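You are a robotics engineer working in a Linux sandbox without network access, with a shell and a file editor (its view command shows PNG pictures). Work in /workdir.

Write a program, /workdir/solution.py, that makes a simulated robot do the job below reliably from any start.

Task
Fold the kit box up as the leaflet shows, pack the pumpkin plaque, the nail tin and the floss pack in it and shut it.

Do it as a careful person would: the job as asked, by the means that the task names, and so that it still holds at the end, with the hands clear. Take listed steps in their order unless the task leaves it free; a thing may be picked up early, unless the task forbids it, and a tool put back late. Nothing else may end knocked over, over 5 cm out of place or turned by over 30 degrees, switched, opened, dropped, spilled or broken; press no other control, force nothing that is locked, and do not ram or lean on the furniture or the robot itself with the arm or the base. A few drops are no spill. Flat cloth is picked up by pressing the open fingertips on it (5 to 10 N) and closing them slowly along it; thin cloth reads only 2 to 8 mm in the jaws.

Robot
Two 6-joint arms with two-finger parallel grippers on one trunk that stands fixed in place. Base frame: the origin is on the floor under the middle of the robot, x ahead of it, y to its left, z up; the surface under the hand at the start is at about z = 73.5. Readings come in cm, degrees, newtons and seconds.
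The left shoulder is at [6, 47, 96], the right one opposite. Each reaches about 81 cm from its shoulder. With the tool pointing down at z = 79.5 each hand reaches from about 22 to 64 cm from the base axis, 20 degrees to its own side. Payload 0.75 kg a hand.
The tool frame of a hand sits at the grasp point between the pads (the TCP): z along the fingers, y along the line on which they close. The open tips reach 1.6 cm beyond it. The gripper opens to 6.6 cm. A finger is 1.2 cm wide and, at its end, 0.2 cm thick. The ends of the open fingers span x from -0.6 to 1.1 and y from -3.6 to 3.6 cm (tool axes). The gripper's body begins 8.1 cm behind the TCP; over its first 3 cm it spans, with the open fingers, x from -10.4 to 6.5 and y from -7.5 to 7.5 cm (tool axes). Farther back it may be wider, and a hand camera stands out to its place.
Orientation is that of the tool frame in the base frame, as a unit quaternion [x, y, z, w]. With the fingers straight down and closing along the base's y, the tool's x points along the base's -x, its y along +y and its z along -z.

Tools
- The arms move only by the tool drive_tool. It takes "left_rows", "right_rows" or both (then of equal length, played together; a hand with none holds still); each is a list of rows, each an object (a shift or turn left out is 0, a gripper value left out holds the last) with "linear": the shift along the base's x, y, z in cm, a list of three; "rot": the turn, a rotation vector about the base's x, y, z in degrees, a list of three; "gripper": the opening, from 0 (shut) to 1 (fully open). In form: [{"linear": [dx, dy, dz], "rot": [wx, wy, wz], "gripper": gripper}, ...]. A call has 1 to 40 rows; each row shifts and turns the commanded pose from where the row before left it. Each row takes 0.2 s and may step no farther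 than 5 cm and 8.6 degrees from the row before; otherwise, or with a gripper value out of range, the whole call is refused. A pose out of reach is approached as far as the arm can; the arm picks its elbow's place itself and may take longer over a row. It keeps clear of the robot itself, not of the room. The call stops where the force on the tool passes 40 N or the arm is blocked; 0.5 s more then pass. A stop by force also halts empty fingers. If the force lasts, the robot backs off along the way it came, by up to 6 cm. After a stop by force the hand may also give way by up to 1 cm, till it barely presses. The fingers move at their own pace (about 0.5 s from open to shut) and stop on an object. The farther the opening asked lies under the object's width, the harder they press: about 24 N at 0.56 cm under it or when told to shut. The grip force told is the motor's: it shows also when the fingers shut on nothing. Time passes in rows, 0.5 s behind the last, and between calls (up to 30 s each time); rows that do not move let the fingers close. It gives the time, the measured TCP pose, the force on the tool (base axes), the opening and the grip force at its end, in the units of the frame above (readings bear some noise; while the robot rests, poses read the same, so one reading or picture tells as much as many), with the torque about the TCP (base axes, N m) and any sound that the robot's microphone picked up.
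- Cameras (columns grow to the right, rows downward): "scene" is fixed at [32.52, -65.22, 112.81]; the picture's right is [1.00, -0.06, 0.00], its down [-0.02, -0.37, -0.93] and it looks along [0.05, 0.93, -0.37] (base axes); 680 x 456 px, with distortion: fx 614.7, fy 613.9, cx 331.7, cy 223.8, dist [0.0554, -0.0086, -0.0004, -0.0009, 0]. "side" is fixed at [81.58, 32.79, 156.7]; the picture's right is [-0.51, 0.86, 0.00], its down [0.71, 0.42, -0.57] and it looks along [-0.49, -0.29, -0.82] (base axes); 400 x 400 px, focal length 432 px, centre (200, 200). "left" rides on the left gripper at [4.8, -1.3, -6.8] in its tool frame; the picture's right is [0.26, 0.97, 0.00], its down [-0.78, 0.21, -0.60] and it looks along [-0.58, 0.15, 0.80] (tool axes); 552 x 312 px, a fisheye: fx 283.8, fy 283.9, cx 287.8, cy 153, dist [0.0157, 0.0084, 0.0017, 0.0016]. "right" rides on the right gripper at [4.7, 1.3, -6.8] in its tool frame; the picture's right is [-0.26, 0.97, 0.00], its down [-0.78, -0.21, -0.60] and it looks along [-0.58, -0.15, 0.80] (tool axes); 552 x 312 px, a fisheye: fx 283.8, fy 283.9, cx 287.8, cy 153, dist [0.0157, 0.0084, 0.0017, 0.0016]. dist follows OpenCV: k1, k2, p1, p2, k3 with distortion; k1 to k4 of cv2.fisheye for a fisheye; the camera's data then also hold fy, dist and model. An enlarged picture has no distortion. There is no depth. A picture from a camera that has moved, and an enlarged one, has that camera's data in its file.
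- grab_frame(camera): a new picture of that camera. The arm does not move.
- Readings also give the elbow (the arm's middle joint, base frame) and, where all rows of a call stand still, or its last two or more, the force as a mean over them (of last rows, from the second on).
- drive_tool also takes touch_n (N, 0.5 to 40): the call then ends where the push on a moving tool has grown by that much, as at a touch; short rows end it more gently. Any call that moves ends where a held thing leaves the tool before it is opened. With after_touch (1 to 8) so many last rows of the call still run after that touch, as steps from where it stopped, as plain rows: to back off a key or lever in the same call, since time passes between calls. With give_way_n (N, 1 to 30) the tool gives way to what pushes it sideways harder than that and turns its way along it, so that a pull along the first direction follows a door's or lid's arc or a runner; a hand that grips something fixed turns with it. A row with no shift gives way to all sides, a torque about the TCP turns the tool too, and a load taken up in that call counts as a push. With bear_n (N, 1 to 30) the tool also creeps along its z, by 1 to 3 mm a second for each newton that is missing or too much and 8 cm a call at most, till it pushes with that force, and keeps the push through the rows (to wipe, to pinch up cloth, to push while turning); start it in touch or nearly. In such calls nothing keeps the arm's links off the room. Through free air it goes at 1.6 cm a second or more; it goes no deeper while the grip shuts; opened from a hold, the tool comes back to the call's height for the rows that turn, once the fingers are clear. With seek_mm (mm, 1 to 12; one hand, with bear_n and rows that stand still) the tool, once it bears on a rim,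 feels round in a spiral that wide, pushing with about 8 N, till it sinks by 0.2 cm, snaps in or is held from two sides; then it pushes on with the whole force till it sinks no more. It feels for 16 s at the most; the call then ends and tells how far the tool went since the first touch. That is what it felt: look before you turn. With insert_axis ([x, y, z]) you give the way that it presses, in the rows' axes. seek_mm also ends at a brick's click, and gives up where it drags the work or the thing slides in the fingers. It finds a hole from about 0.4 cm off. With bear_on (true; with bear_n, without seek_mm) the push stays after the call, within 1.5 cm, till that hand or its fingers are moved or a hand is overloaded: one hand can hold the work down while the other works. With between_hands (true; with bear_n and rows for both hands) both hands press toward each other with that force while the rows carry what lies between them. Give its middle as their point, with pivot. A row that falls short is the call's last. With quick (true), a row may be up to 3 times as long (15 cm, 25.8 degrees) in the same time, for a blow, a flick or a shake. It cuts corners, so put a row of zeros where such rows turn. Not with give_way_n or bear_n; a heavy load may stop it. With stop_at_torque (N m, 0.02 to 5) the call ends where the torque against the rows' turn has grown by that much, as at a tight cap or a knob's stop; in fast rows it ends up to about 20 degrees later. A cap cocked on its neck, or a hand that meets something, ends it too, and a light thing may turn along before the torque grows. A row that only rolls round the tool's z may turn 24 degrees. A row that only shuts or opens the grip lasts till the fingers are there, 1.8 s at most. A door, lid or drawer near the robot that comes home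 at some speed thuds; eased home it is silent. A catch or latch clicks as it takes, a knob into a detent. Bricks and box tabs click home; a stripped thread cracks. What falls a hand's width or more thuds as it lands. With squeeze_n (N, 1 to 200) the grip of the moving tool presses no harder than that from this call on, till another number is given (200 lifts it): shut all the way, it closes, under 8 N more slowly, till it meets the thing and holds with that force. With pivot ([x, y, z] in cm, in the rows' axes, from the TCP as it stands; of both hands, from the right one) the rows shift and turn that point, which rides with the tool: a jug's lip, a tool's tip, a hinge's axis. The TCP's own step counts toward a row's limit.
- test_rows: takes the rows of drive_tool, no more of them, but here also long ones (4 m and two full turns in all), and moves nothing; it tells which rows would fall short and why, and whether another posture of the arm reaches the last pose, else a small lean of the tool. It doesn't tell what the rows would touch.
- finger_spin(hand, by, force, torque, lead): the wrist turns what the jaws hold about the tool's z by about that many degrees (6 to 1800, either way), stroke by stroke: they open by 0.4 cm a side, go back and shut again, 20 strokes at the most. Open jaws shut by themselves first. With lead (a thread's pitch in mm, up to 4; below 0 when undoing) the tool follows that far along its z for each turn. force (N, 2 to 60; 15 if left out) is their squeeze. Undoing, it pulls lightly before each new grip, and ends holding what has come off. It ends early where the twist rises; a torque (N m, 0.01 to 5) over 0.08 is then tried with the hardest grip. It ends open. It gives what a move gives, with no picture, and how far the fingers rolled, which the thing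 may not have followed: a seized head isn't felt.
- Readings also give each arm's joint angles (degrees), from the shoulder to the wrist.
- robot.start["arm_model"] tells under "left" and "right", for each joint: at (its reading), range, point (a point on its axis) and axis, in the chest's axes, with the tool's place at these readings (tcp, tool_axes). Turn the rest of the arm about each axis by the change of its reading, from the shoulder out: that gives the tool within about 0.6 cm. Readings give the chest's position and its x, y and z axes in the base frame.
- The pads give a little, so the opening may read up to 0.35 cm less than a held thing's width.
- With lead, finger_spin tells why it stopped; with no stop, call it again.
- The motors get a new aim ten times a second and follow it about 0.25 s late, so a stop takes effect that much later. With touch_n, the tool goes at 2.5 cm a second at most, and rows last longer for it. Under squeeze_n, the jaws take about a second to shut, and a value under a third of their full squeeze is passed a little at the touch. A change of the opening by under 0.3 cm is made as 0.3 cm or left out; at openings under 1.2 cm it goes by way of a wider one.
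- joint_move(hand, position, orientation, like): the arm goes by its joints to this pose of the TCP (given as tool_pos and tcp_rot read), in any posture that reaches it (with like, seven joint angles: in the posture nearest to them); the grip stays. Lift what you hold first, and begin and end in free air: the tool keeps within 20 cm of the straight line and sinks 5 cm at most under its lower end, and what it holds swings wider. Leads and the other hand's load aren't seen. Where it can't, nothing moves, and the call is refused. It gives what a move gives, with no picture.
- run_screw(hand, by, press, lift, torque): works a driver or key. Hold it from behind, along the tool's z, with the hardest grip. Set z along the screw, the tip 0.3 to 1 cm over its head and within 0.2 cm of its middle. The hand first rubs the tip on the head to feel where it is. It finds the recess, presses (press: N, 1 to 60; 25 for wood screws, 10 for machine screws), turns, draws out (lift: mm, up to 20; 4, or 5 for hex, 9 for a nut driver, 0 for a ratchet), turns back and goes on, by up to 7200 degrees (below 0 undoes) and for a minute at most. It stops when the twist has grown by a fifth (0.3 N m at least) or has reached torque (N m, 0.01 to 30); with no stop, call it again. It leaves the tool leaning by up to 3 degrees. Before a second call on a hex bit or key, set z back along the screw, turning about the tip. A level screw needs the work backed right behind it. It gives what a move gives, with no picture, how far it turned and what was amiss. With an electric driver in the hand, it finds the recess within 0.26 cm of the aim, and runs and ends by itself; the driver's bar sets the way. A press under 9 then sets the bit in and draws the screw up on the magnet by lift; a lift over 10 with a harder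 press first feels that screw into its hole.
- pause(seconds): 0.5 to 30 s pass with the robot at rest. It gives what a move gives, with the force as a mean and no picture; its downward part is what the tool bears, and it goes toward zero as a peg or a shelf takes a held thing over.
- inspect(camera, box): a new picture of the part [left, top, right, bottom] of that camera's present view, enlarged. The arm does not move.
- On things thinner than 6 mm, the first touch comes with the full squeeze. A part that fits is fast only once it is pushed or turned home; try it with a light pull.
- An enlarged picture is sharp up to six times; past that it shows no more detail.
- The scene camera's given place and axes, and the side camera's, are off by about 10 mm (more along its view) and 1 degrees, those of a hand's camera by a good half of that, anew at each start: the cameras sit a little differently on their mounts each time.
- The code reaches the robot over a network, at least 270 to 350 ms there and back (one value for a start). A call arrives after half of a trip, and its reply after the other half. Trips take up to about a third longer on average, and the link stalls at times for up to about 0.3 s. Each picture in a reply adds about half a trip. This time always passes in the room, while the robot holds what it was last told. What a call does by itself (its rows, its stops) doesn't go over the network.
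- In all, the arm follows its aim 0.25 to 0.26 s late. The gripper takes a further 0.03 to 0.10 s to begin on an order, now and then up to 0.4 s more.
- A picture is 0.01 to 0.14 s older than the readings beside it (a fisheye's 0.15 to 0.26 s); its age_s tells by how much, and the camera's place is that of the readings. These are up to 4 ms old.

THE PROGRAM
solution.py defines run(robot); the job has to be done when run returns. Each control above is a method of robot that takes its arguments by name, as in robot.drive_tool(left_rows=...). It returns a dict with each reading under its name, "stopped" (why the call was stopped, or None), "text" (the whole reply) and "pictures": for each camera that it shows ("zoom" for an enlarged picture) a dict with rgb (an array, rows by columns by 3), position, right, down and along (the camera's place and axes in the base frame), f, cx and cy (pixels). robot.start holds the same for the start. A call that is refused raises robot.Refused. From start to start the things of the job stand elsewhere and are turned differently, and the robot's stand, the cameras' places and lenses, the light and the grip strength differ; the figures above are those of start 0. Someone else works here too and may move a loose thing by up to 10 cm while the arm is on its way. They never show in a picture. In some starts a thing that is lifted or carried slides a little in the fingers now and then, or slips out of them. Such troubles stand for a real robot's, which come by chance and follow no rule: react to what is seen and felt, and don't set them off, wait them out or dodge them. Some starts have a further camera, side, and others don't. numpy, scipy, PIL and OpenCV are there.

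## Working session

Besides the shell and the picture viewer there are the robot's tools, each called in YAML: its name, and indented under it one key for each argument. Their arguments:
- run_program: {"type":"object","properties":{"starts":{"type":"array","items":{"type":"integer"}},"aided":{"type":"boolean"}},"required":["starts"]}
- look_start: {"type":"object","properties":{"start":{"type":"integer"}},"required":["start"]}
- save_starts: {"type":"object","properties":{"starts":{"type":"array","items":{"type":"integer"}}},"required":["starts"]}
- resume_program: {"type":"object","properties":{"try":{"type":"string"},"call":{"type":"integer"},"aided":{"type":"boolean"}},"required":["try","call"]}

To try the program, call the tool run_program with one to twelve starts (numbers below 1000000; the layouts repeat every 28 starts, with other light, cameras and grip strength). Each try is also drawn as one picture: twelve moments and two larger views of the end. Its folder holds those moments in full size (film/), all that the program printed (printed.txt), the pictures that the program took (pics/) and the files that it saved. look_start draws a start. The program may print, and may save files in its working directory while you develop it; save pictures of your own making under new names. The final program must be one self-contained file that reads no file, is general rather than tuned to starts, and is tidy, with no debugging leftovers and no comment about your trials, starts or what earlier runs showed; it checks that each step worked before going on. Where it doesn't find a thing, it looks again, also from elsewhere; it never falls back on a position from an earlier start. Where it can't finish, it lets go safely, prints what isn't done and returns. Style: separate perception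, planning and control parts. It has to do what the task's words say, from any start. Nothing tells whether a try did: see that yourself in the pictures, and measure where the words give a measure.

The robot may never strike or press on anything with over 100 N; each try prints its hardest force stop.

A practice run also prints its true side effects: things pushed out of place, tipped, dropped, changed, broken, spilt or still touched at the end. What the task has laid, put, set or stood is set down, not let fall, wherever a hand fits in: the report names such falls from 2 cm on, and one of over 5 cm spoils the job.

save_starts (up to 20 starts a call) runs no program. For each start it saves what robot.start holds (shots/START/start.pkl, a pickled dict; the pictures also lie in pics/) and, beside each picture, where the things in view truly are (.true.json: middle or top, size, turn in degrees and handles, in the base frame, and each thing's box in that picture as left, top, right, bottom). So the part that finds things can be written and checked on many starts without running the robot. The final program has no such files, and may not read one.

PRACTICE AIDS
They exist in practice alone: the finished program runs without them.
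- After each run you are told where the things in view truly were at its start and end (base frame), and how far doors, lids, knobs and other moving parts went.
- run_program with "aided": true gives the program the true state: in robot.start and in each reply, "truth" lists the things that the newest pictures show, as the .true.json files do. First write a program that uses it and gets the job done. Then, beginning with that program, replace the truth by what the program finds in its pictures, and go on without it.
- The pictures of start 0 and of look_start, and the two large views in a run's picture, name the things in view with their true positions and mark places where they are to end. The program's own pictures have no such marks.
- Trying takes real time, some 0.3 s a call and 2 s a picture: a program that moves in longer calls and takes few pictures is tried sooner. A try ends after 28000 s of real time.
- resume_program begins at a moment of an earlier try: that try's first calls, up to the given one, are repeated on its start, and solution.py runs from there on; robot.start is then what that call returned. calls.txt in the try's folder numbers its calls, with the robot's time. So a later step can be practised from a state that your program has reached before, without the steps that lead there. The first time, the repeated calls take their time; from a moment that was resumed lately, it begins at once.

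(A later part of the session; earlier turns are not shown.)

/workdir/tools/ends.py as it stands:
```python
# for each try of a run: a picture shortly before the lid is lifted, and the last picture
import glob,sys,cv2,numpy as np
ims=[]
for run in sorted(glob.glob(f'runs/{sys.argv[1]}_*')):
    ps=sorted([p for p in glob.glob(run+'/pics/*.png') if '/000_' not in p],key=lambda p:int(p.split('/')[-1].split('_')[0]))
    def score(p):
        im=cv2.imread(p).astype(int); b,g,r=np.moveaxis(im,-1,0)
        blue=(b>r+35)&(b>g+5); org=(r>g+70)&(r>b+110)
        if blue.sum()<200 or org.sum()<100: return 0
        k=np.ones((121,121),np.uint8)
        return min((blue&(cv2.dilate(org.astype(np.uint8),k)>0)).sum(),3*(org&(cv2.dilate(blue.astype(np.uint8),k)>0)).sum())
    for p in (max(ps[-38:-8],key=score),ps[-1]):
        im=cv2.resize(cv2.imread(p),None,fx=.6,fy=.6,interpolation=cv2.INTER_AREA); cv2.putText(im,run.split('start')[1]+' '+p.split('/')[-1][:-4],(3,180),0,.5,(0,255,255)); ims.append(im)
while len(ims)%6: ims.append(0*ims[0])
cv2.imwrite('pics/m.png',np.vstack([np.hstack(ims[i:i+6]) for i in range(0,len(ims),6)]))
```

View /workdir/pics/m.png

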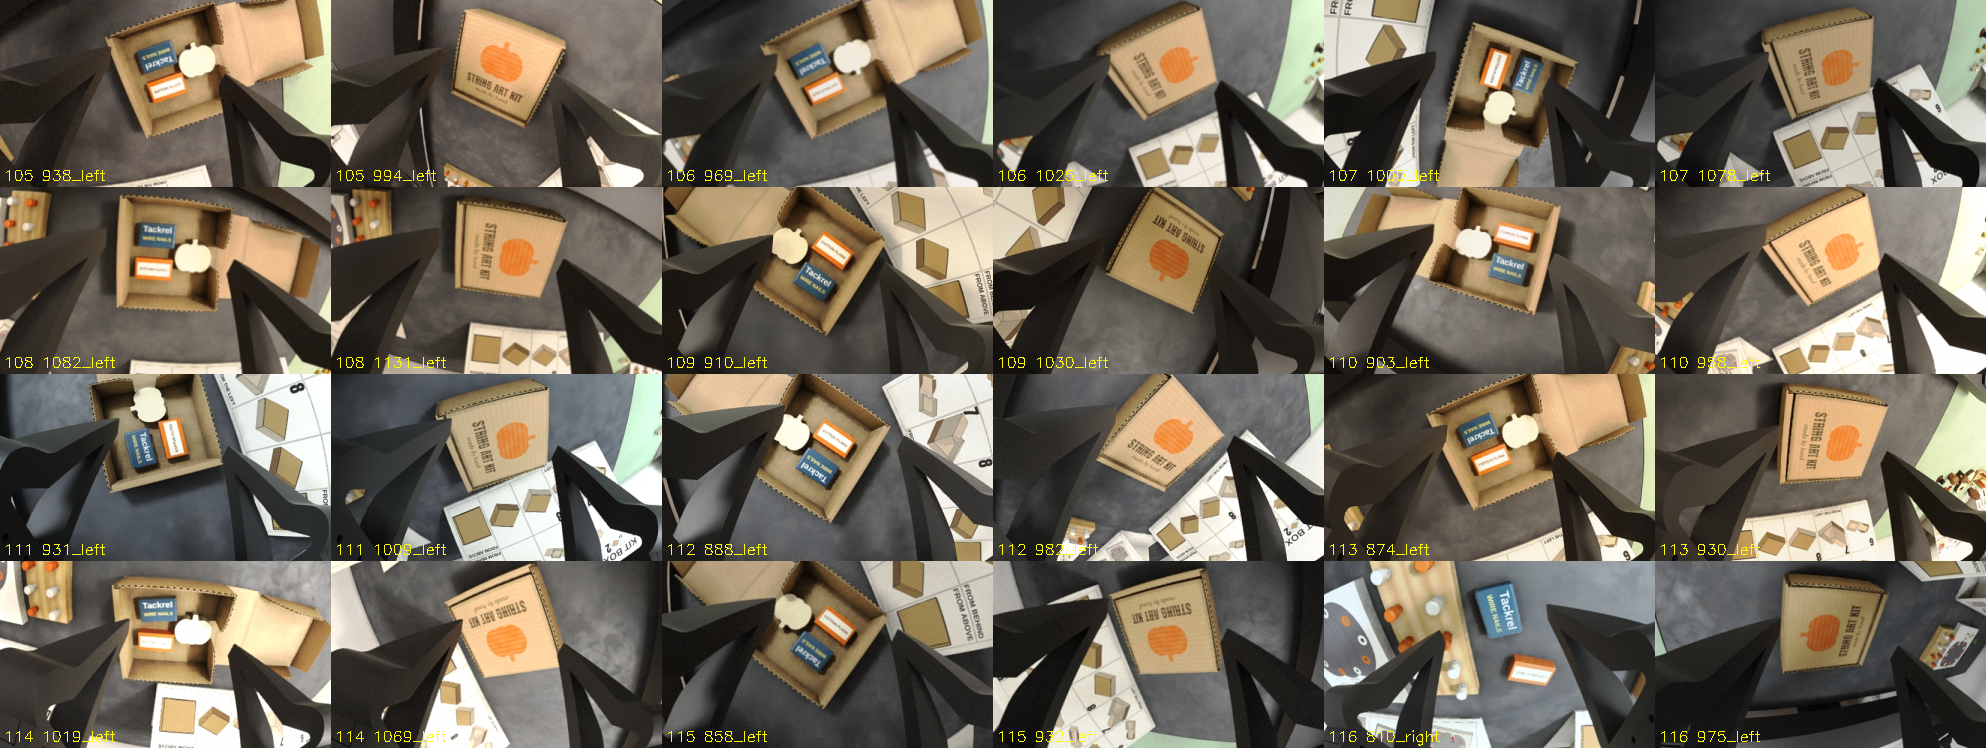

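run_program:
  starts: [117,118,119,120,121,122,123,124,125,126,127,128]

```text
start 117: the program ran to its end; ended at 2559 s after 895 calls; force stops 1, the hardest at 40 N; side effects: none; picture: runs/102_start117/film.png
truly, at the start (base frame, cm): kit box middle [30.7, 20.7, 73.6], turned 9.0 degrees; pumpkin plaque middle [48.0, -3.7, 74.3], turned -13.0 degrees; kit box inside top [30.7, 20.9, 73.8], turned 9.0 degrees; nail tin middle [47.2, 3.8, 74.3], turned -174.0 degrees; floss pack middle [37.7, -5.2, 74.3], turned 27.0 degrees; string pin middle [26.8, -13.6, 75.9], turned -90.0 degrees; string pin middle [30.8, -13.6, 75.9], turned -90.0 degrees; string pin middle [34.8, -13.6, 75.9], turned -90.0 degrees; string pin middle [26.8, -18.4, 75.9], turned -90.0 degrees; string pin middle [30.8, -18.4, 75.9], turned -90.0 degrees; string pin middle [38.8, -13.6, 75.9], turned -90.0 degrees; string pin middle [34.8, -18.4, 75.9], turned -90.0 degrees; pin holder middle [34.8, -16.0, 74.5], turned -90.0 degrees; string pin middle [38.8, -18.4, 75.9], turned -90.0 degrees; kit box inner wall middle [33.2, 4.7, 73.6], turned to -0.0 degrees (shut 90.0, open 0.0); string pin middle [42.8, -13.6, 75.9], turned -90.0 degrees
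truly, at the end (base frame, cm): kit box middle [30.2, 22.6, 73.6], turned 3.0 degrees; pumpkin plaque middle [29.8, 26.3, 74.6], turned 92.0 degrees; kit box inside top [30.2, 22.8, 73.8], turned 3.0 degrees; nail tin middle [27.4, 19.5, 74.6], turned 93.0 degrees; floss pack middle [32.8, 20.0, 74.6], turned 93.0 degrees; kit box back wall middle [29.8, 30.4, 76.3], turned to 87.8 degrees (shut 90.0, open 0.0); kit box left back ear middle [25.1, 29.7, 76.3], turned to 89.7 degrees (shut 90.0, open 0.0); kit box right back ear middle [34.6, 30.2, 76.3], turned to 89.8 degrees (shut 90.0, open 0.0); stem cutout middle [30.5, -51.4, 74.1], turned -20.0 degrees; kit box lid middle [30.2, 23.3, 78.7], turned to 94.5 degrees (shut 90.0, open 0.0); string-art panel middle [36.8, -34.0, 74.9], turned -90.0 degrees; kit box left lid wing middle [23.3, 22.7, 76.6], turned to 97.7 degrees (shut 90.0, open 0.0); leaf cutout middle [40.8, -52.0, 74.1], turned 70.0 degrees; kit box left side middle [22.6, 22.2, 76.3], turned to 89.7 degrees (shut 90.0, open 0.0); kit box right lid wing middle [37.2, 23.4, 76.6], turned to 95.7 degrees (shut 90.0, open 0.0); kit box right side middle [37.9, 23.0, 76.3], turned to 89.7 degrees (shut 90.0, open 0.0)
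truly, parts that move: kit box inner wall turns from 90 (shut) to 0 (open) degrees: -0 at the start, -0.5 to 116.2 on the way, 87.6 at the end; kit box right side turns from 90 (shut) to 0 (open) degrees: -0 at the start, -0 to 145 on the way, 89.7 at the end; kit box right back ear turns from 90 (shut) to 0 (open) degrees: 0 at the start, -17.7 to 172 on the way, 89.8 at the end; kit box back wall turns from 90 (shut) to 0 (open) degrees: -0 at the start, -1.6 to 90.5 on the way, 87.8 at the end; kit box right front ear turns from 90 (shut) to 0 (open) degrees: -0 at the start, -17.5 to 164.3 on the way, 89.6 at the end; kit box front wall turns from 90 (shut) to 0 (open) degrees: -0 at the start, -0.7 to 90.8 on the way, 89.5 at the end; kit box right lid wing turns from 90 (shut) to 0 (open) degrees: 0 at the start, 0 to 172 on the way, 95.7 at the end; kit box left side turns from 90 (shut) to 0 (open) degrees: -0 at the start, -0 to 146.5 on the way, 89.7 at the end

start 118: the program ran to its end; ended at 2695 s after 944 calls; force stops 1, the hardest at 40 N; side effects: none; picture: runs/102_start118/film.png
truly, at the start (base frame, cm): kit box middle [34.5, 17.0, 73.6], turned 38.0 degrees; pumpkin plaque middle [57.9, 3.8, 74.3], turned 91.0 degrees; kit box inside top [34.4, 17.1, 73.8], turned 38.0 degrees; nail tin middle [43.9, -14.5, 74.3], turned 2.0 degrees; floss pack middle [48.7, -4.0, 74.3], turned 42.0 degrees; kit box right back ear middle [36.3, 31.4, 73.6], turned to 0.0 degrees (shut 90.0, open 0.0); leaflet middle [58.2, 39.9, 86.8], turned -59.0 degrees; kit box right side middle [42.6, 23.3, 73.6], turned to -0.0 degrees (shut 90.0, open 0.0); kit box back wall middle [28.1, 25.1, 73.6], turned to -0.0 degrees (shut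 90.0, open 0.0); kit box left front ear middle [32.7, 2.5, 73.6], turned to -0.0 degrees (shut 90.0, open 0.0); kit box right lid wing middle [29.1, 38.8, 73.6], turned to 0.0 degrees (shut 90.0, open 0.0); kit box right front ear middle [48.9, 15.3, 73.6], turned to -0.0 degrees (shut 90.0, open 0.0); kit box lid middle [22.1, 32.8, 73.6], turned to 0.0 degrees (shut 90.0, open 0.0); kit box left side middle [26.4, 10.6, 73.6], turned to -0.0 degrees (shut 90.0, open 0.0); kit box front wall middle [40.9, 8.8, 73.6], turned to -0.0 degrees (shut 90.0, open 0.0); kit box wall top middle [42.7, 6.5, 73.6], turned to -0.0 degrees (shut 90.0, open 0.0)
truly, at the end (base frame, cm): kit box middle [40.9, 10.1, 73.6], turned 3.0 degrees; pumpkin plaque middle [40.5, 13.6, 74.6], turned 97.0 degrees; kit box inside top [40.9, 10.3, 73.8], turned 3.0 degrees; nail tin middle [38.6, 7.3, 74.6], turned 94.0 degrees; floss pack middle [43.7, 7.6, 74.6], turned 93.0 degrees; kit box left back ear middle [35.8, 17.2, 76.3], turned to 89.6 degrees (shut 90.0, open 0.0); leaflet middle [58.8, 40.2, 86.8], turned -58.0 degrees; kit box back wall middle [40.5, 17.8, 76.3], turned to 87.7 degrees (shut 90.0, open 0.0); kit box right back ear middle [45.2, 17.7, 76.3], turned to 89.5 degrees (shut 90.0, open 0.0); kit box lid middle [40.8, 10.8, 78.8], turned to 93.6 degrees (shut 90.0, open 0.0); kit box left lid wing middle [33.8, 10.2, 76.8], turned to 94.9 degrees (shut 90.0, open 0.0); kit box left side middle [33.2, 9.7, 76.3], turned to 89.7 degrees (shut 90.0, open 0.0)
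truly, parts that move: kit box right back ear turns from 90 (shut) to 0 (open) degrees: 0 at the start, -17.4 to 172 on the way, 89.5 at the end; kit box right side turns from 90 (shut) to 0 (open) degrees: -0 at the start, -0 to 145 on the way, 89.7 at the end; kit box back wall turns from 90 (shut) to 0 (open) degrees: -0 at the start, -1.6 to 90.6 on the way, 87.7 at the end; kit box left front ear turns from 90 (shut) to 0 (open) degrees: -0 at the start, -17.2 to 166.8 on the way, 89.6 at the end; kit box right lid wing turns from 90 (shut) to 0 (open) degrees: 0 at the start, 0 to 171.1 on the way, 98.1 at the end; kit box right front ear turns from 90 (shut) to 0 (open) degrees: -0 at the start, -17.2 to 162 on the way, 89.6 at the end; kit box lid turns from 90 (shut) to 0 (open) degrees: 0 at the start, -0.6 to 93.6 on the way, 93.6 at the end; kit box left side turns from 90 (shut) to 0 (open) degrees: -0 at the start, -0 to 144.9 on the way, 89.7 at the end

start 119: the program ran to its end; ended at 2653 s after 911 calls; force stops 0; side effects: none; picture: runs/102_start119/film.png
truly, at the start (base frame, cm): kit box middle [31.6, 16.3, 73.6], turned 26.0 degrees; pumpkin plaque middle [50.2, -5.7, 74.3], turned 164.0 degrees; kit box inside top [31.5, 16.4, 73.8], turned 26.0 degrees; nail tin middle [30.3, -8.4, 74.3], turned -36.0 degrees; floss pack middle [40.2, -9.8, 74.3], turned 86.0 degrees; string pin middle [30.8, -18.6, 75.9], turned -90.0 degrees; string pin middle [34.8, -18.6, 75.9], turned -90.0 degrees; string pin middle [26.8, -18.6, 75.9], turned -90.0 degrees; string pin middle [38.8, -18.6, 75.9], turned -90.0 degrees; string pin middle [30.8, -23.4, 75.9], turned -90.0 degrees; string pin middle [34.8, -23.4, 75.9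], turned -90.0 degrees; string pin middle [26.8, -23.4, 75.9], turned -90.0 degrees; string pin middle [38.8, -23.4, 75.9], turned -90.0 degrees; string pin middle [42.8, -18.6, 75.9], turned -90.0 degrees; pin holder middle [34.8, -21.0, 74.5], turned -90.0 degrees; string pin middle [42.8, -23.4, 75.9], turned -90.0 degrees
truly, at the end (base frame, cm): kit box middle [43.2, 11.4, 73.6], turned -1.0 degrees; pumpkin plaque middle [43.1, 14.8, 74.6], turned 89.0 degrees; kit box inside top [43.2, 11.6, 73.8], turned -1.0 degrees; nail tin middle [40.4, 9.1, 74.6], turned -91.0 degrees; floss pack middle [45.6, 8.6, 74.6], turned 89.0 degrees; string-art panel middle [36.8, -39.0, 74.9], turned -90.0 degrees; string pin middle [26.8, -23.4, 75.9], turned -90.0 degrees; stem cutout middle [30.5, -56.4, 74.1], turned -20.0 degrees; string pin middle [30.8, -23.4, 75.9], turned -90.0 degrees; string pin middle [34.8, -23.4, 75.9], turned -90.0 degrees; string pin middle [38.8, -23.4, 75.9], turned -90.0 degrees; leaf cutout middle [40.8, -57.0, 74.1], turned 70.0 degrees; string pin middle [26.8, -18.6, 75.9], turned -90.0 degrees; string pin middle [30.8, -18.6, 75.9], turned -90.0 degrees; string pin middle [42.8, -23.4, 75.9], turned -90.0 degrees; string pin middle [34.8, -18.6, 75.9], turned -90.0 degrees
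truly, parts that move: kit box front wall turns from 90 (shut) to 0 (open) degrees: -0 at the start, -1.3 to 90.5 on the way, 89.5 at the end; kit box wall top turns from 90 (shut) to 0 (open) degrees: -0 at the start, -0.1 to 92.6 on the way, 91.1 at the end; kit box right side turns from 90 (shut) to 0 (open) degrees: -0 at the start, -0 to 143.7 on the way, 89.6 at the end; kit box left side turns from 90 (shut) to 0 (open) degrees: -0 at the start, -0 to 144 on the way, 89.6 at the end; kit box right front ear turns from 90 (shut) to 0 (open) degrees: -0 at the start, -14 to 162.6 on the way, 89.6 at the end; kit box left front ear turns from 90 (shut) to 0 (open) degrees: -0 at the start, -14.7 to 165.6 on the way, 89.6 at the end; kit box inner wall turns from 90 (shut) to 0 (open) degrees: -0 at the start, -0.1 to 118.1 on the way, 88.1 at the end; kit box back wall turns from 90 (shut) to 0 (open) degrees: -0 at the start, -1.6 to 90.6 on the way, 87.8 at the end

start 120: the program ran to its end; ended at 2678 s after 958 calls; force stops 1, the hardest at 40 N; side effects: none; picture: runs/102_start120/film.png
truly, at the start (base frame, cm): kit box middle [29.2, 9.3, 73.6], turned 44.0 degrees; pumpkin plaque middle [58.3, 11.1, 74.3], turned 109.0 degrees; kit box inside top [29.1, 9.4, 73.8], turned 44.0 degrees; nail tin middle [44.2, -13.7, 74.3], turned -138.0 degrees; floss pack middle [51.7, -7.8, 74.3], turned 74.0 degrees; kit box right side middle [36.6, 16.5, 73.6], turned to -0.0 degrees (shut 90.0, open 0.0); kit box left front ear middle [29.0, -5.3, 73.6], turned to -0.0 degrees (shut 90.0, open 0.0); kit box right back ear middle [29.4, 23.8, 73.6], turned to 0.0 degrees (shut 90.0, open 0.0); kit box inner wall middle [40.5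, -2.4, 73.6], turned to -0.0 degrees (shut 90.0, open 0.0); kit box wall top middle [38.5, -0.2, 73.6], turned to -0.0 degrees (shut 90.0, open 0.0); kit box front wall middle [36.4, 1.9, 73.6], turned to -0.0 degrees (shut 90.0, open 0.0); kit box right front ear middle [43.7, 9.1, 73.6], turned to -0.0 degrees (shut 90.0, open 0.0); kit box back wall middle [22.0, 16.7, 73.6], turned to -0.0 degrees (shut 90.0, open 0.0); kit box left side middle [21.8, 2.1, 73.6], turned to -0.0 degrees (shut 90.0, open 0.0); string pin middle [53.3, -15.4, 75.9], turned -45.0 degrees; kit box right lid wing middle [21.5, 30.4, 73.6], turned to 0.0 degrees (shut 90.0, open 0.0)
truly, at the end (base frame, cm): kit box middle [42.7, 10.8, 73.6], turned -1.0 degrees; pumpkin plaque middle [42.4, 14.6, 74.6], turned 89.0 degrees; kit box inside top [42.7, 11.0, 73.8], turned -1.0 degrees; nail tin middle [40.1, 7.9, 74.6], turned -91.0 degrees; floss pack middle [45.3, 8.1, 74.6], turned -91.0 degrees; kit box left back ear middle [38.1, 18.2, 76.3], turned to 90.2 degrees (shut 90.0, open 0.0); kit box back wall middle [42.9, 18.5, 76.3], turned to 87.8 degrees (shut 90.0, open 0.0); kit box right back ear middle [47.6, 18.0, 76.3], turned to 90.1 degrees (shut 90.0, open 0.0); kit box left lid wing middle [35.4, 11.4, 76.7], turned to 88.2 degrees (shut 90.0, open 0.0); kit box left side middle [35.0, 11.0, 76.3], turned to 89.6 degrees (shut 90.0, open 0.0); kit box lid middle [42.7, 11.5, 78.7], turned to 93.8 degrees (shut 90.0, open 0.0)
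truly, parts that move: kit box right side turns from 90 (shut) to 0 (open) degrees: -0 at the start, -0 to 144.7 on the way, 89.6 at the end; kit box left front ear turns from 90 (shut) to 0 (open) degrees: -0 at the start, -18.3 to 166.4 on the way, 89.6 at the end; kit box right back ear turns from 90 (shut) to 0 (open) degrees: 0 at the start, -16.9 to 172 on the way, 90.1 at the end; kit box inner wall turns from 90 (shut) to 0 (open) degrees: -0 at the start, -0.5 to 131.3 on the way, 89.8 at the end; kit box wall top turns from 90 (shut) to 0 (open) degrees: -0 at the start, -0.3 to 90.9 on the way, 89.4 at the end; kit box front wall turns from 90 (shut) to 0 (open) degrees: -0 at the start, -1 to 90.6 on the way, 89.5 at the end; kit box right front ear turns from 90 (shut) to 0 (open) degrees: -0 at the start, -16.7 to 160.3 on the way, 89.6 at the end; kit box back wall turns from 90 (shut) to 0 (open) degrees: -0 at the start, -1.8 to 90.6 on the way, 87.8 at the end

start 121: the program ran to its end; ended at 2794 s after 979 calls; force stops 0; side effects: none; picture: runs/102_start121/film.png
truly, at the start (base frame, cm): kit box middle [32.7, 17.2, 73.6], turned 0.0 degrees; pumpkin plaque middle [51.6, -5.5, 74.3], turned -79.0 degrees; kit box inside top [32.7, 17.3, 73.8], turned 0.0 degrees; nail tin middle [31.3, -7.8, 74.3], turned -10.0 degrees; floss pack middle [41.0, -7.3, 74.3], turned -4.0 degrees; string pin middle [31.8, -13.6, 75.9], turned -90.0 degrees; string pin middle [35.8, -13.6, 75.9], turned -90.0 degrees; string pin middle [39.8, -13.6, 75.9], turned -90.0 degrees; string pin middle [31.8, -18.4, 75.9], turned -90.0 degrees; string pin middle [35.8, -18.4, 75.9], turned -90.0 degrees; string pin middle [39.8,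 -18.4, 75.9], turned -90.0 degrees; string pin middle [43.8, -13.6, 75.9], turned -90.0 degrees; kit box right side middle [43.0, 17.2, 73.6], turned to -0.0 degrees (shut 90.0, open 0.0); kit box back wall middle [32.6, 27.5, 73.6], turned to -0.0 degrees (shut 90.0, open 0.0); pin holder middle [39.8, -16.0, 74.5], turned -90.0 degrees; string pin middle [43.8, -18.4, 75.9], turned -90.0 degrees
truly, at the end (base frame, cm): kit box middle [43.1, 12.1, 73.6], turned 0.0 degrees; pumpkin plaque middle [43.0, 16.1, 74.6], turned 87.0 degrees; kit box inside top [43.1, 12.3, 73.8], turned 0.0 degrees; nail tin middle [40.6, 9.1, 74.6], turned -91.0 degrees; floss pack middle [45.7, 9.1, 74.6], turned 90.0 degrees; stem cutout middle [35.5, -51.4, 74.1], turned -20.0 degrees; string-art panel middle [41.8, -34.0, 74.9], turned -90.0 degrees; leaf cutout middle [45.8, -52.0, 74.1], turned 70.0 degrees; string pin middle [31.8, -18.4, 75.9], turned -90.0 degrees; string pin middle [35.8, -18.4, 75.9], turned -90.0 degrees; kit box left back ear middle [38.4, 19.5, 76.3], turned to 89.5 degrees (shut 90.0, open 0.0); string pin middle [39.8, -18.4, 75.9], turned -90.0 degrees; kit box back wall middle [43.1, 19.9, 76.3], turned to 87.7 degrees (shut 90.0, open 0.0); string pin middle [43.8, -18.4, 75.9], turned -90.0 degrees; string pin middle [31.8, -13.6, 75.9], turned -90.0 degrees; string pin middle [35.8, -13.6, 75.9], turned -90.0 degrees
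truly, parts that move: kit box right side turns from 90 (shut) to 0 (open) degrees: -0 at the start, -0 to 144.5 on the way, 89.7 at the end; kit box back wall turns from 90 (shut) to 0 (open) degrees: -0 at the start, -1.7 to 90.6 on the way, 87.7 at the end; kit box right back ear turns from 90 (shut) to 0 (open) degrees: 0 at the start, -16.5 to 172 on the way, 89.6 at the end; kit box left side turns from 90 (shut) to 0 (open) degrees: -0 at the start, -0 to 145.4 on the way, 89.9 at the end; kit box front wall turns from 90 (shut) to 0 (open) degrees: -0 at the start, -0.1 to 91.5 on the way, 89.5 at the end; kit box left back ear turns from 90 (shut) to 0 (open) degrees: 0 at the start, -18.2 to 172 on the way, 89.5 at the end; kit box right front ear turns from 90 (shut) to 0 (open) degrees: -0 at the start, -16.4 to 162.2 on the way, 89.6 at the end; kit box lid turns from 90 (shut) to 0 (open) degrees: 0 at the start, -1 to 94.1 on the way, 94.1 at the end

start 122: the program ran to its end; ended at 2548 s after 917 calls; force stops 1, the hardest at 40 N; side effects: none; picture: runs/102_start122/film.png
truly, at the start (base frame, cm): kit box middle [32.1, 24.4, 73.6], turned 9.0 degrees; pumpkin plaque middle [46.7, -0.9, 74.3], turned 80.0 degrees; kit box inside top [32.1, 24.6, 73.8], turned 9.0 degrees; nail tin middle [21.8, -2.1, 74.3], turned 7.0 degrees; floss pack middle [31.1, -0.2, 74.3], turned -157.0 degrees; kit box back wall middle [30.6, 34.6, 73.6], turned to -0.0 degrees (shut 90.0, open 0.0); kit box right back ear middle [40.8, 36.1, 73.6], turned to 0.0 degrees (shut 90.0, open 0.0); kit box right side middle [42.3, 26.0, 73.6], turned to -0.0 degrees (shut 90.0, open 0.0); kit box lid middle [29.1, 44.3, 73.6], turned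 to 0.0 degrees (shut 90.0, open 0.0); kit box right lid wing middle [38.2, 46.0, 73.6], turned to 0.0 degrees (shut 90.0, open 0.0); kit box left back ear middle [20.4, 33.0, 73.6], turned to 0.0 degrees (shut 90.0, open 0.0); string pin middle [26.8, -8.6, 75.9], turned -90.0 degrees; string pin middle [30.8, -8.6, 75.9], turned -90.0 degrees; string pin middle [34.8, -8.6, 75.9], turned -90.0 degrees; kit box left side middle [21.9, 22.9, 73.6], turned to -0.0 degrees (shut 90.0, open 0.0); string pin middle [26.8, -13.4, 75.9], turned -90.0 degrees
truly, at the end (base frame, cm): kit box middle [41.4, 14.1, 73.6], turned -2.0 degrees; pumpkin plaque middle [41.6, 17.1, 74.6], turned 92.0 degrees; kit box inside top [41.4, 14.3, 73.8], turned -2.0 degrees; nail tin middle [38.5, 11.6, 74.6], turned -92.0 degrees; floss pack middle [43.9, 11.2, 74.6], turned -92.0 degrees; stem cutout middle [30.5, -46.4, 74.1], turned -20.0 degrees; leaf cutout middle [40.8, -47.0, 74.1], turned 70.0 degrees; kit box left back ear middle [37.0, 21.6, 76.3], turned to 89.6 degrees (shut 90.0, open 0.0); string-art panel middle [36.8, -29.0, 74.9], turned -90.0 degrees; kit box back wall middle [41.7, 21.9, 76.3], turned to 87.8 degrees (shut 90.0, open 0.0); kit box left lid wing middle [34.5, 14.8, 76.7], turned to 96.1 degrees (shut 90.0, open 0.0); kit box left side middle [33.8, 14.4, 76.3], turned to 89.8 degrees (shut 90.0, open 0.0); kit box right back ear middle [46.4, 21.3, 76.3], turned to 89.6 degrees (shut 90.0, open 0.0); kit box lid middle [41.4, 14.8, 78.7], turned to 94.0 degrees (shut 90.0, open 0.0); string pin middle [26.8, -13.4, 75.9], turned -90.0 degrees; string pin middle [30.8, -13.4, 75.9], turned -90.0 degrees
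truly, parts that move: kit box back wall turns from 90 (shut) to 0 (open) degrees: -0 at the start, -1.6 to 90.6 on the way, 87.8 at the end; kit box right back ear turns from 90 (shut) to 0 (open) degrees: 0 at the start, -17.2 to 172 on the way, 89.6 at the end; kit box right side turns from 90 (shut) to 0 (open) degrees: -0 at the start, -0 to 144.8 on the way, 89.6 at the end; kit box lid turns from 90 (shut) to 0 (open) degrees: 0 at the start, -0.5 to 94 on the way, 94 at the end; kit box right lid wing turns from 90 (shut) to 0 (open) degrees: 0 at the start, 0 to 170.5 on the way, 93.9 at the end; kit box left back ear turns from 90 (shut) to 0 (open) degrees: 0 at the start, -21.7 to 172 on the way, 89.6 at the end; kit box left side turns from 90 (shut) to 0 (open) degrees: -0 at the start, -0 to 146.8 on the way, 89.8 at the end; kit box left lid wing turns from 90 (shut) to 0 (open) degrees: 0 at the start, 0 to 170.5 on the way, 96.1 at the end

start 123: the program ran to its end; ended at 2791 s after 1009 calls; force stops 1, the hardest at 40 N; side effects: none; picture: runs/102_start123/film.png
truly, at the start (base frame, cm): kit box middle [26.6, 12.5, 73.6], turned -19.0 degrees; pumpkin plaque middle [49.6, -9.9, 74.3], turned -47.0 degrees; kit box inside top [26.6, 12.6, 73.8], turned -19.0 degrees; nail tin middle [28.3, -13.3, 74.3], turned -1.0 degrees; floss pack middle [38.7, -10.6, 74.3], turned 24.0 degrees; string pin middle [34.8, -23.4, 75.9], turned -90.0 degrees; string pin middle [34.8, -18.6, 75.9], turned -90.0 degrees; string pin middle [38.8, -23.4, 75.9], turned -90.0 degrees; string pin middle [38.8, -18.6, 75.9], turned -90.0 degrees; string pin middle [30.8, -23.4, 75.9], turned -90.0 degrees; string pin middle [30.8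, -18.6, 75.9], turned -90.0 degrees; string pin middle [42.8, -23.4, 75.9], turned -90.0 degrees; string pin middle [42.8, -18.6, 75.9], turned -90.0 degrees; string pin middle [26.8, -23.4, 75.9], turned -90.0 degrees; string pin middle [26.8, -18.6, 75.9], turned -90.0 degrees; pin holder middle [34.8, -21.0, 74.5], turned -90.0 degrees
truly, at the end (base frame, cm): kit box middle [41.2, 7.8, 73.6], turned 3.0 degrees; pumpkin plaque middle [41.2, 11.2, 74.6], turned 94.0 degrees; kit box inside top [41.2, 8.0, 73.8], turned 3.0 degrees; nail tin middle [38.8, 5.3, 74.6], turned 94.0 degrees; floss pack middle [44.2, 5.3, 74.6], turned 93.0 degrees; string-art panel middle [36.8, -39.0, 74.9], turned -90.0 degrees; stem cutout middle [30.5, -56.4, 74.1], turned -20.0 degrees; string pin middle [26.8, -23.5, 75.9], turned -90.0 degrees; string pin middle [30.8, -23.5, 75.9], turned -90.0 degrees; string pin middle [34.8, -23.4, 75.9], turned -90.0 degrees; string pin middle [38.8, -23.4, 75.9], turned -90.0 degrees; leaf cutout middle [40.8, -57.0, 74.1], turned 70.0 degrees; string pin middle [26.8, -18.7, 75.9], turned -90.0 degrees; string pin middle [30.8, -18.7, 75.9], turned -90.0 degrees; string pin middle [42.8, -23.4, 75.9], turned -90.0 degrees; string pin middle [34.8, -18.6, 75.9], turned -90.0 degrees
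truly, parts that move: kit box right side turns from 90 (shut) to 0 (open) degrees: -0 at the start, -0 to 143.6 on the way, 89.7 at the end; kit box back wall turns from 90 (shut) to 0 (open) degrees: -0 at the start, -1.7 to 90.5 on the way, 87.8 at the end; kit box right back ear turns from 90 (shut) to 0 (open) degrees: 0 at the start, -14.6 to 172 on the way, 90.9 at the end; kit box front wall turns from 90 (shut) to 0 (open) degrees: -0 at the start, -0.1 to 91 on the way, 89.5 at the end; kit box right front ear turns from 90 (shut) to 0 (open) degrees: -0 at the start, -14.5 to 159.4 on the way, 89.6 at the end; kit box left side turns from 90 (shut) to 0 (open) degrees: -0 at the start, -0 to 142.5 on the way, 89.6 at the end; kit box left back ear turns from 90 (shut) to 0 (open) degrees: 0 at the start, -12.5 to 172 on the way, 90.5 at the end; kit box wall top turns from 90 (shut) to 0 (open) degrees: -0 at the start, -0 to 91.7 on the way, 90.3 at the end

start 124: the program ran to its end; ended at 2783 s after 1042 calls; force stops 0; side effects: none; picture: runs/102_start124/film.png
truly, at the start (base frame, cm): kit box middle [38.3, 6.6, 73.6], turned -11.0 degrees; pumpkin plaque middle [44.6, -20.3, 74.3], turned 149.0 degrees; kit box inside top [38.3, 6.8, 73.8], turned -11.0 degrees; nail tin middle [22.8, -22.2, 74.3], turned -21.0 degrees; floss pack middle [27.7, -15.5, 74.3], turned -7.0 degrees; string pin middle [42.8, -28.6, 75.9], turned -90.0 degrees; string pin middle [42.8, -33.4, 75.9], turned -90.0 degrees; string pin middle [38.8, -28.6, 75.9], turned -90.0 degrees; string pin middle [38.8, -33.4, 75.9], turned -90.0 degrees; string pin middle [34.8, -28.6, 75.9], turned -90.0 degrees; string pin middle [34.8, -33.4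, 75.9], turned -90.0 degrees; pin holder middle [34.8, -31.0, 74.5], turned -90.0 degrees; string pin middle [30.8, -28.6, 75.9], turned -90.0 degrees; string pin middle [30.8, -33.4, 75.9], turned -90.0 degrees; string pin middle [26.8, -28.6, 75.9], turned -90.0 degrees; string pin middle [26.8, -33.4, 75.9], turned -90.0 degrees
truly, at the end (base frame, cm): kit box middle [40.0, 13.0, 73.6], turned 1.0 degrees; pumpkin plaque middle [40.0, 16.6, 74.6], turned 95.0 degrees; kit box inside top [40.0, 13.1, 73.8], turned 1.0 degrees; nail tin middle [37.6, 10.4, 74.6], turned 91.0 degrees; floss pack middle [42.8, 10.0, 74.6], turned -89.0 degrees; string pin middle [30.8, -33.4, 75.9], turned -90.0 degrees; string pin middle [26.8, -33.4, 75.9], turned -90.0 degrees; string pin middle [34.8, -33.4, 75.9], turned -90.0 degrees; string pin middle [38.8, -33.4, 75.9], turned -90.0 degrees; string pin middle [30.8, -28.6, 75.9], turned -90.0 degrees; string pin middle [26.8, -28.6, 75.9], turned -90.0 degrees; string pin middle [34.8, -28.6, 75.9], turned -90.0 degrees; string-art panel middle [36.8, -49.0, 74.9], turned -90.0 degrees; string pin middle [42.8, -33.4, 75.9], turned -90.0 degrees; pin holder middle [34.8, -31.0, 74.5], turned -90.0 degrees; string pin middle [38.8, -28.6, 75.9], turned -90.0 degrees
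truly, parts that move: kit box left side turns from 90 (shut) to 0 (open) degrees: -0 at the start, -0 to 144.3 on the way, 89.5 at the end; kit box left back ear turns from 90 (shut) to 0 (open) degrees: 0 at the start, -16.3 to 172 on the way, 89.5 at the end; kit box back wall turns from 90 (shut) to 0 (open) degrees: -0 at the start, -1.8 to 90.6 on the way, 87.7 at the end; kit box left front ear turns from 90 (shut) to 0 (open) degrees: -0 at the start, -16.1 to 167.3 on the way, 89.6 at the end; kit box left lid wing turns from 90 (shut) to 0 (open) degrees: 0 at the start, 0 to 170.3 on the way, 95.9 at the end; kit box lid turns from 90 (shut) to 0 (open) degrees: 0 at the start, -0.7 to 93.7 on the way, 93.7 at the end; kit box right lid wing turns from 90 (shut) to 0 (open) degrees: 0 at the start, 0 to 170.2 on the way, 93.2 at the end; kit box right side turns from 90 (shut) to 0 (open) degrees: -0 at the start, -0 to 146.4 on the way, 89.5 at the end

start 125: the program ran to its end; ended at 2897 s after 1001 calls; force stops 1, the hardest at 40 N; side effects: none; picture: runs/102_start125/film.png
truly, at the start (base frame, cm): kit box middle [32.6, 22.5, 73.6], turned 54.0 degrees; pumpkin plaque middle [59.3, 14.0, 74.3], turned 17.0 degrees; kit box inside top [32.5, 22.6, 73.8], turned 54.0 degrees; nail tin middle [31.5, -1.8, 74.3], turned 175.0 degrees; floss pack middle [48.1, 2.2, 74.3], turned 32.0 degrees; leaflet middle [46.0, 47.5, 86.8], turned -29.0 degrees; kit box right side middle [38.8, 30.8, 73.6], turned to -0.0 degrees (shut 90.0, open 0.0); kit box right back ear middle [30.5, 36.9, 73.6], turned to 0.0 degrees (shut 90.0, open 0.0); kit box right front ear middle [47.0, 24.7, 73.6], turned to -0.0 degrees (shut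 90.0, open 0.0); string pin middle [46.2, -8.3, 75.9], turned -45.0 degrees; kit box right lid wing middle [21.7, 42.1, 73.6], turned to 0.0 degrees (shut 90.0, open 0.0); kit box left front ear middle [34.8, 8.2, 73.6], turned to -0.0 degrees (shut 90.0, open 0.0); string pin middle [49.1, -5.5, 75.9], turned -45.0 degrees; kit box back wall middle [24.3, 28.7, 73.6], turned to -0.0 degrees (shut 90.0, open 0.0); string pin middle [49.6, -11.7, 75.9], turned -45.0 degrees; kit box left side middle [26.5, 14.2, 73.6], turned to -0.0 degrees (shut 90.0, open 0.0)
truly, at the end (base frame, cm): kit box middle [35.8, 0.6, 73.6], turned -1.0 degrees; pumpkin plaque middle [35.8, 4.2, 74.6], turned 86.0 degrees; kit box inside top [35.8, 0.7, 73.8], turned -1.0 degrees; nail tin middle [33.3, -1.5, 74.6], turned 91.0 degrees; floss pack middle [38.5, -2.2, 74.6], turned 89.0 degrees; leaflet middle [46.0, 47.5, 86.8], turned -29.0 degrees; kit box left back ear middle [31.2, 7.9, 76.3], turned to 90.2 degrees (shut 90.0, open 0.0); kit box wall top middle [35.7, -6.8, 79.0], turned to 89.1 degrees (shut 90.0, open 0.0); kit box back wall middle [35.9, 8.3, 76.3], turned to 87.8 degrees (shut 90.0, open 0.0)
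truly, parts that move: kit box right side turns from 90 (shut) to 0 (open) degrees: -0 at the start, -0 to 146.2 on the way, 89.6 at the end; kit box right back ear turns from 90 (shut) to 0 (open) degrees: 0 at the start, -20.8 to 172 on the way, 90.5 at the end; kit box right front ear turns from 90 (shut) to 0 (open) degrees: -0 at the start, -20.6 to 164 on the way, 89.6 at the end; kit box right lid wing turns from 90 (shut) to 0 (open) degrees: 0 at the start, 0 to 172 on the way, 95 at the end; kit box left front ear turns from 90 (shut) to 0 (open) degrees: -0 at the start, -18.5 to 161.8 on the way, 89.6 at the end; kit box back wall turns from 90 (shut) to 0 (open) degrees: -0 at the start, -1.7 to 90.6 on the way, 87.8 at the end; kit box left side turns from 90 (shut) to 0 (open) degrees: -0 at the start, -0 to 145.8 on the way, 89.6 at the end; kit box front wall turns from 90 (shut) to 0 (open) degrees: -0 at the start, -0.1 to 90.5 on the way, 89.5 at the end

start 126: the program ran to its end; ended at 2755 s after 986 calls; force stops 0; side effects: none; picture: runs/102_start126/film.png
truly, at the start (base frame, cm): kit box middle [28.5, 9.0, 73.6], turned -8.0 degrees; pumpkin plaque middle [46.6, -11.5, 74.3], turned -92.0 degrees; kit box inside top [28.5, 9.1, 73.8], turned -8.0 degrees; nail tin middle [21.2, -15.1, 74.3], turned -31.0 degrees; floss pack middle [37.4, -16.4, 74.3], turned -5.0 degrees; string pin middle [30.8, -23.6, 75.9], turned -90.0 degrees; string pin middle [34.8, -23.6, 75.9], turned -90.0 degrees; kit box right side middle [38.7, 7.6, 73.6], turned to -0.0 degrees (shut 90.0, open 0.0); string pin middle [26.8, -23.6, 75.9], turned -90.0 degrees; kit box back wall middle [29.8, 19.2, 73.6], turned to -0.0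 degrees (shut 90.0, open 0.0); string pin middle [38.8, -23.6, 75.9], turned -90.0 degrees; kit box right back ear middle [40.0, 17.7, 73.6], turned to 0.0 degrees (shut 90.0, open 0.0); string pin middle [30.8, -28.4, 75.9], turned -90.0 degrees; string pin middle [42.8, -23.6, 75.9], turned -90.0 degrees; string pin middle [34.8, -28.4, 75.9], turned -90.0 degrees; string pin middle [26.8, -28.4, 75.9], turned -90.0 degrees
truly, at the end (base frame, cm): kit box middle [38.8, 13.5, 73.6], turned 2.0 degrees; pumpkin plaque middle [38.7, 16.9, 74.6], turned 93.0 degrees; kit box inside top [38.7, 13.7, 73.8], turned 2.0 degrees; nail tin middle [36.1, 10.9, 74.6], turned -88.0 degrees; floss pack middle [41.4, 11.0, 74.6], turned 93.0 degrees; string-art panel middle [36.8, -44.0, 74.9], turned -90.0 degrees; string pin middle [30.8, -28.4, 75.9], turned -90.0 degrees; string pin middle [34.8, -28.4, 75.9], turned -90.0 degrees; string pin middle [26.8, -28.4, 75.9], turned -90.0 degrees; string pin middle [38.8, -28.4, 75.9], turned -90.0 degrees; string pin middle [42.8, -28.4, 75.9], turned -90.0 degrees; string pin middle [30.8, -23.6, 75.9], turned -90.0 degrees; string pin middle [34.8, -23.6, 75.9], turned -90.0 degrees; string pin middle [26.8, -23.6, 75.9], turned -90.0 degrees; pin holder middle [34.8, -26.0, 74.5], turned -90.0 degrees; string pin middle [38.8, -23.6, 75.9], turned -90.0 degrees
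truly, parts that move: kit box right side turns from 90 (shut) to 0 (open) degrees: -0 at the start, -0 to 144.2 on the way, 89.7 at the end; kit box back wall turns from 90 (shut) to 0 (open) degrees: -0 at the start, -1.5 to 90.5 on the way, 87.8 at the end; kit box right back ear turns from 90 (shut) to 0 (open) degrees: 0 at the start, -16.2 to 172 on the way, 89.5 at the end; kit box front wall turns from 90 (shut) to 0 (open) degrees: -0 at the start, -0.2 to 90.6 on the way, 89.5 at the end; kit box right front ear turns from 90 (shut) to 0 (open) degrees: -0 at the start, -16 to 166.5 on the way, 89.6 at the end; kit box left side turns from 90 (shut) to 0 (open) degrees: -0 at the start, -0 to 145.1 on the way, 89.7 at the end; kit box left back ear turns from 90 (shut) to 0 (open) degrees: 0 at the start, -17.8 to 172 on the way, 89.5 at the end; kit box lid turns from 90 (shut) to 0 (open) degrees: 0 at the start, -0.7 to 94.2 on the way, 94.2 at the end

start 127: the program ran to its end; ended at 2388 s after 863 calls; force stops 0; side effects: none; picture: runs/102_start127/film.png
truly, at the start (base frame, cm): kit box middle [33.2, 15.0, 73.6], turned 72.0 degrees; pumpkin plaque middle [59.0, 7.0, 74.3], turned 4.0 degrees; kit box inside top [33.0, 15.1, 73.8], turned 72.0 degrees; nail tin middle [40.1, -11.1, 74.3], turned 42.0 degrees; floss pack middle [52.3, -4.9, 74.3], turned -84.0 degrees; kit box right side middle [36.4, 24.8, 73.6], turned to -0.0 degrees (shut 90.0, open 0.0); kit box right front ear middle [46.1, 21.7, 73.6], turned to -0.0 degrees (shut 90.0, open 0.0); kit box right back ear middle [26.6, 28.0, 73.6], turned to 0.0 degrees (shut 90.0, open 0.0); kit box front wall middle [43.0, 11.8, 73.6], turned to -0.0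 degrees (shut 90.0, open 0.0); kit box left side middle [30.0, 5.2, 73.6], turned to -0.0 degrees (shut 90.0, open 0.0); kit box back wall middle [23.4, 18.2, 73.6], turned to -0.0 degrees (shut 90.0, open 0.0); kit box wall top middle [45.9, 10.9, 73.6], turned to -0.0 degrees (shut 90.0, open 0.0); kit box left front ear middle [39.8, 2.1, 73.6], turned to -0.0 degrees (shut 90.0, open 0.0); leaflet middle [58.0, 38.2, 86.8], turned -35.0 degrees; kit box left back ear middle [20.3, 8.4, 73.6], turned to 0.0 degrees (shut 90.0, open 0.0); kit box inner wall middle [48.7, 10.0, 73.6], turned to -0.0 degrees (shut 90.0, open 0.0)
truly, at the end (base frame, cm): kit box middle [36.4, 1.5, 73.6], turned -3.0 degrees; pumpkin plaque middle [36.5, 4.9, 74.6], turned 86.0 degrees; kit box inside top [36.4, 1.7, 73.8], turned -3.0 degrees; nail tin middle [33.7, -1.2, 74.6], turned -93.0 degrees; floss pack middle [38.9, -0.9, 74.6], turned 89.0 degrees; leaflet middle [58.0, 38.2, 86.8], turned -35.0 degrees; kit box left back ear middle [32.0, 9.0, 76.3], turned to 90.8 degrees (shut 90.0, open 0.0); kit box back wall middle [36.8, 9.3, 76.3], turned to 87.8 degrees (shut 90.0, open 0.0)
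truly, parts that move: kit box right side turns from 90 (shut) to 0 (open) degrees: -0 at the start, -0 to 144.4 on the way, 89.6 at the end; kit box right front ear turns from 90 (shut) to 0 (open) degrees: -0 at the start, -15.8 to 166 on the way, 89.6 at the end; kit box right back ear turns from 90 (shut) to 0 (open) degrees: 0 at the start, -16 to 172 on the way, 90.7 at the end; kit box front wall turns from 90 (shut) to 0 (open) degrees: -0 at the start, -0.1 to 90.7 on the way, 89.5 at the end; kit box left side turns from 90 (shut) to 0 (open) degrees: -0 at the start, -0 to 143.5 on the way, 89.6 at the end; kit box back wall turns from 90 (shut) to 0 (open) degrees: -0 at the start, -1.5 to 90.6 on the way, 87.8 at the end; kit box wall top turns from 90 (shut) to 0 (open) degrees: -0 at the start, -0 to 90.5 on the way, 89.4 at the end; kit box left front ear turns from 90 (shut) to 0 (open) degrees: -0 at the start, -13.7 to 168.8 on the way, 89.6 at the end

start 128: the program ran to its end; ended at 2794 s after 997 calls; force stops 0; side effects: none; picture: runs/102_start128/film.png
truly, at the start (base frame, cm): kit box middle [35.7, 11.0, 73.6], turned 5.0 degrees; pumpkin plaque middle [47.9, -13.1, 74.3], turned -20.0 degrees; kit box inside top [35.7, 11.2, 73.8], turned 5.0 degrees; nail tin middle [25.0, -16.9, 74.3], turned -88.0 degrees; floss pack middle [33.8, -16.2, 74.3], turned 161.0 degrees; string pin middle [30.8, -23.6, 75.9], turned -90.0 degrees; string pin middle [34.8, -23.6, 75.9], turned -90.0 degrees; string pin middle [26.8, -23.6, 75.9], turned -90.0 degrees; string pin middle [38.8, -23.6, 75.9], turned -90.0 degrees; string pin middle [30.8, -28.4, 75.9], turned -90.0 degrees; string pin middle [34.8, -28.4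, 75.9], turned -90.0 degrees; string pin middle [26.8, -28.4, 75.9], turned -90.0 degrees; string pin middle [42.8, -23.6, 75.9], turned -90.0 degrees; string pin middle [38.8, -28.4, 75.9], turned -90.0 degrees; pin holder middle [34.8, -26.0, 74.5], turned -90.0 degrees; string pin middle [42.8, -28.4, 75.9], turned -90.0 degrees
truly, at the end (base frame, cm): kit box middle [38.6, 8.7, 73.6], turned 2.0 degrees; pumpkin plaque middle [38.7, 12.1, 74.6], turned 94.0 degrees; kit box inside top [38.6, 8.9, 73.8], turned 2.0 degrees; nail tin middle [36.4, 5.8, 74.6], turned -88.0 degrees; floss pack middle [41.5, 6.0, 74.6], turned 93.0 degrees; string pin middle [26.8, -28.4, 75.9], turned -90.0 degrees; string pin middle [30.8, -28.4, 75.9], turned -90.0 degrees; string-art panel middle [36.8, -44.0, 74.9], turned -90.0 degrees; string pin middle [34.8, -28.4, 75.9], turned -90.0 degrees; string pin middle [38.8, -28.4, 75.9], turned -90.0 degrees; string pin middle [26.8, -23.6, 75.9], turned -90.0 degrees; string pin middle [30.8, -23.6, 75.9], turned -90.0 degrees; string pin middle [34.8, -23.6, 75.9], turned -90.0 degrees; pin holder middle [34.8, -26.0, 74.5], turned -90.0 degrees; string pin middle [42.8, -28.4, 75.9], turned -90.0 degrees; string pin middle [38.8, -23.6, 75.9], turned -90.0 degrees
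truly, parts that move: kit box left side turns from 90 (shut) to 0 (open) degrees: -0 at the start, -0 to 144.4 on the way, 89.7 at the end; kit box left front ear turns from 90 (shut) to 0 (open) degrees: -0 at the start, -16 to 164.2 on the way, 89.6 at the end; kit box back wall turns from 90 (shut) to 0 (open) degrees: -0 at the start, -1.6 to 90.6 on the way, 87.7 at the end; kit box left back ear turns from 90 (shut) to 0 (open) degrees: 0 at the start, -16.2 to 172 on the way, 89.5 at the end; kit box front wall turns from 90 (shut) to 0 (open) degrees: -0 at the start, -0.1 to 90.5 on the way, 89.5 at the end; kit box lid turns from 90 (shut) to 0 (open) degrees: 0 at the start, -1.5 to 93.8 on the way, 92.7 at the end; kit box lid flap turns from 90 (shut) to 0 (open) degrees: 0 at the start, 0 to 139.3 on the way, 87 at the end; kit box left lid wing turns from 90 (shut) to 0 (open) degrees: 0 at the start, 0 to 172 on the way, 97.8 at the end
```

```bash
cd /workdir && wc -c runs/102_*/printed.txt; python3 tools/ends.py 102; wc -l solution.py; md5sum solution.py; ls -la solution.py
```

```text
0 runs/102_start117/printed.txt
0 runs/102_start118/printed.txt
0 runs/102_start119/printed.txt
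0 runs/102_start120/printed.txt
0 runs/102_start121/printed.txt
0 runs/102_start122/printed.txt
0 runs/102_start123/printed.txt
0 runs/102_start124/printed.txt
0 runs/102_start125/printed.txt
0 runs/102_start126/printed.txt
0 runs/102_start127/printed.txt
0 runs/102_start128/printed.txt
0 total
2308 solution.py
35c13988f164589d3e0213c6d3fc23de  solution.py
-rw-r--r-- 1 agent agent 117245 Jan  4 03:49 solution.py
```

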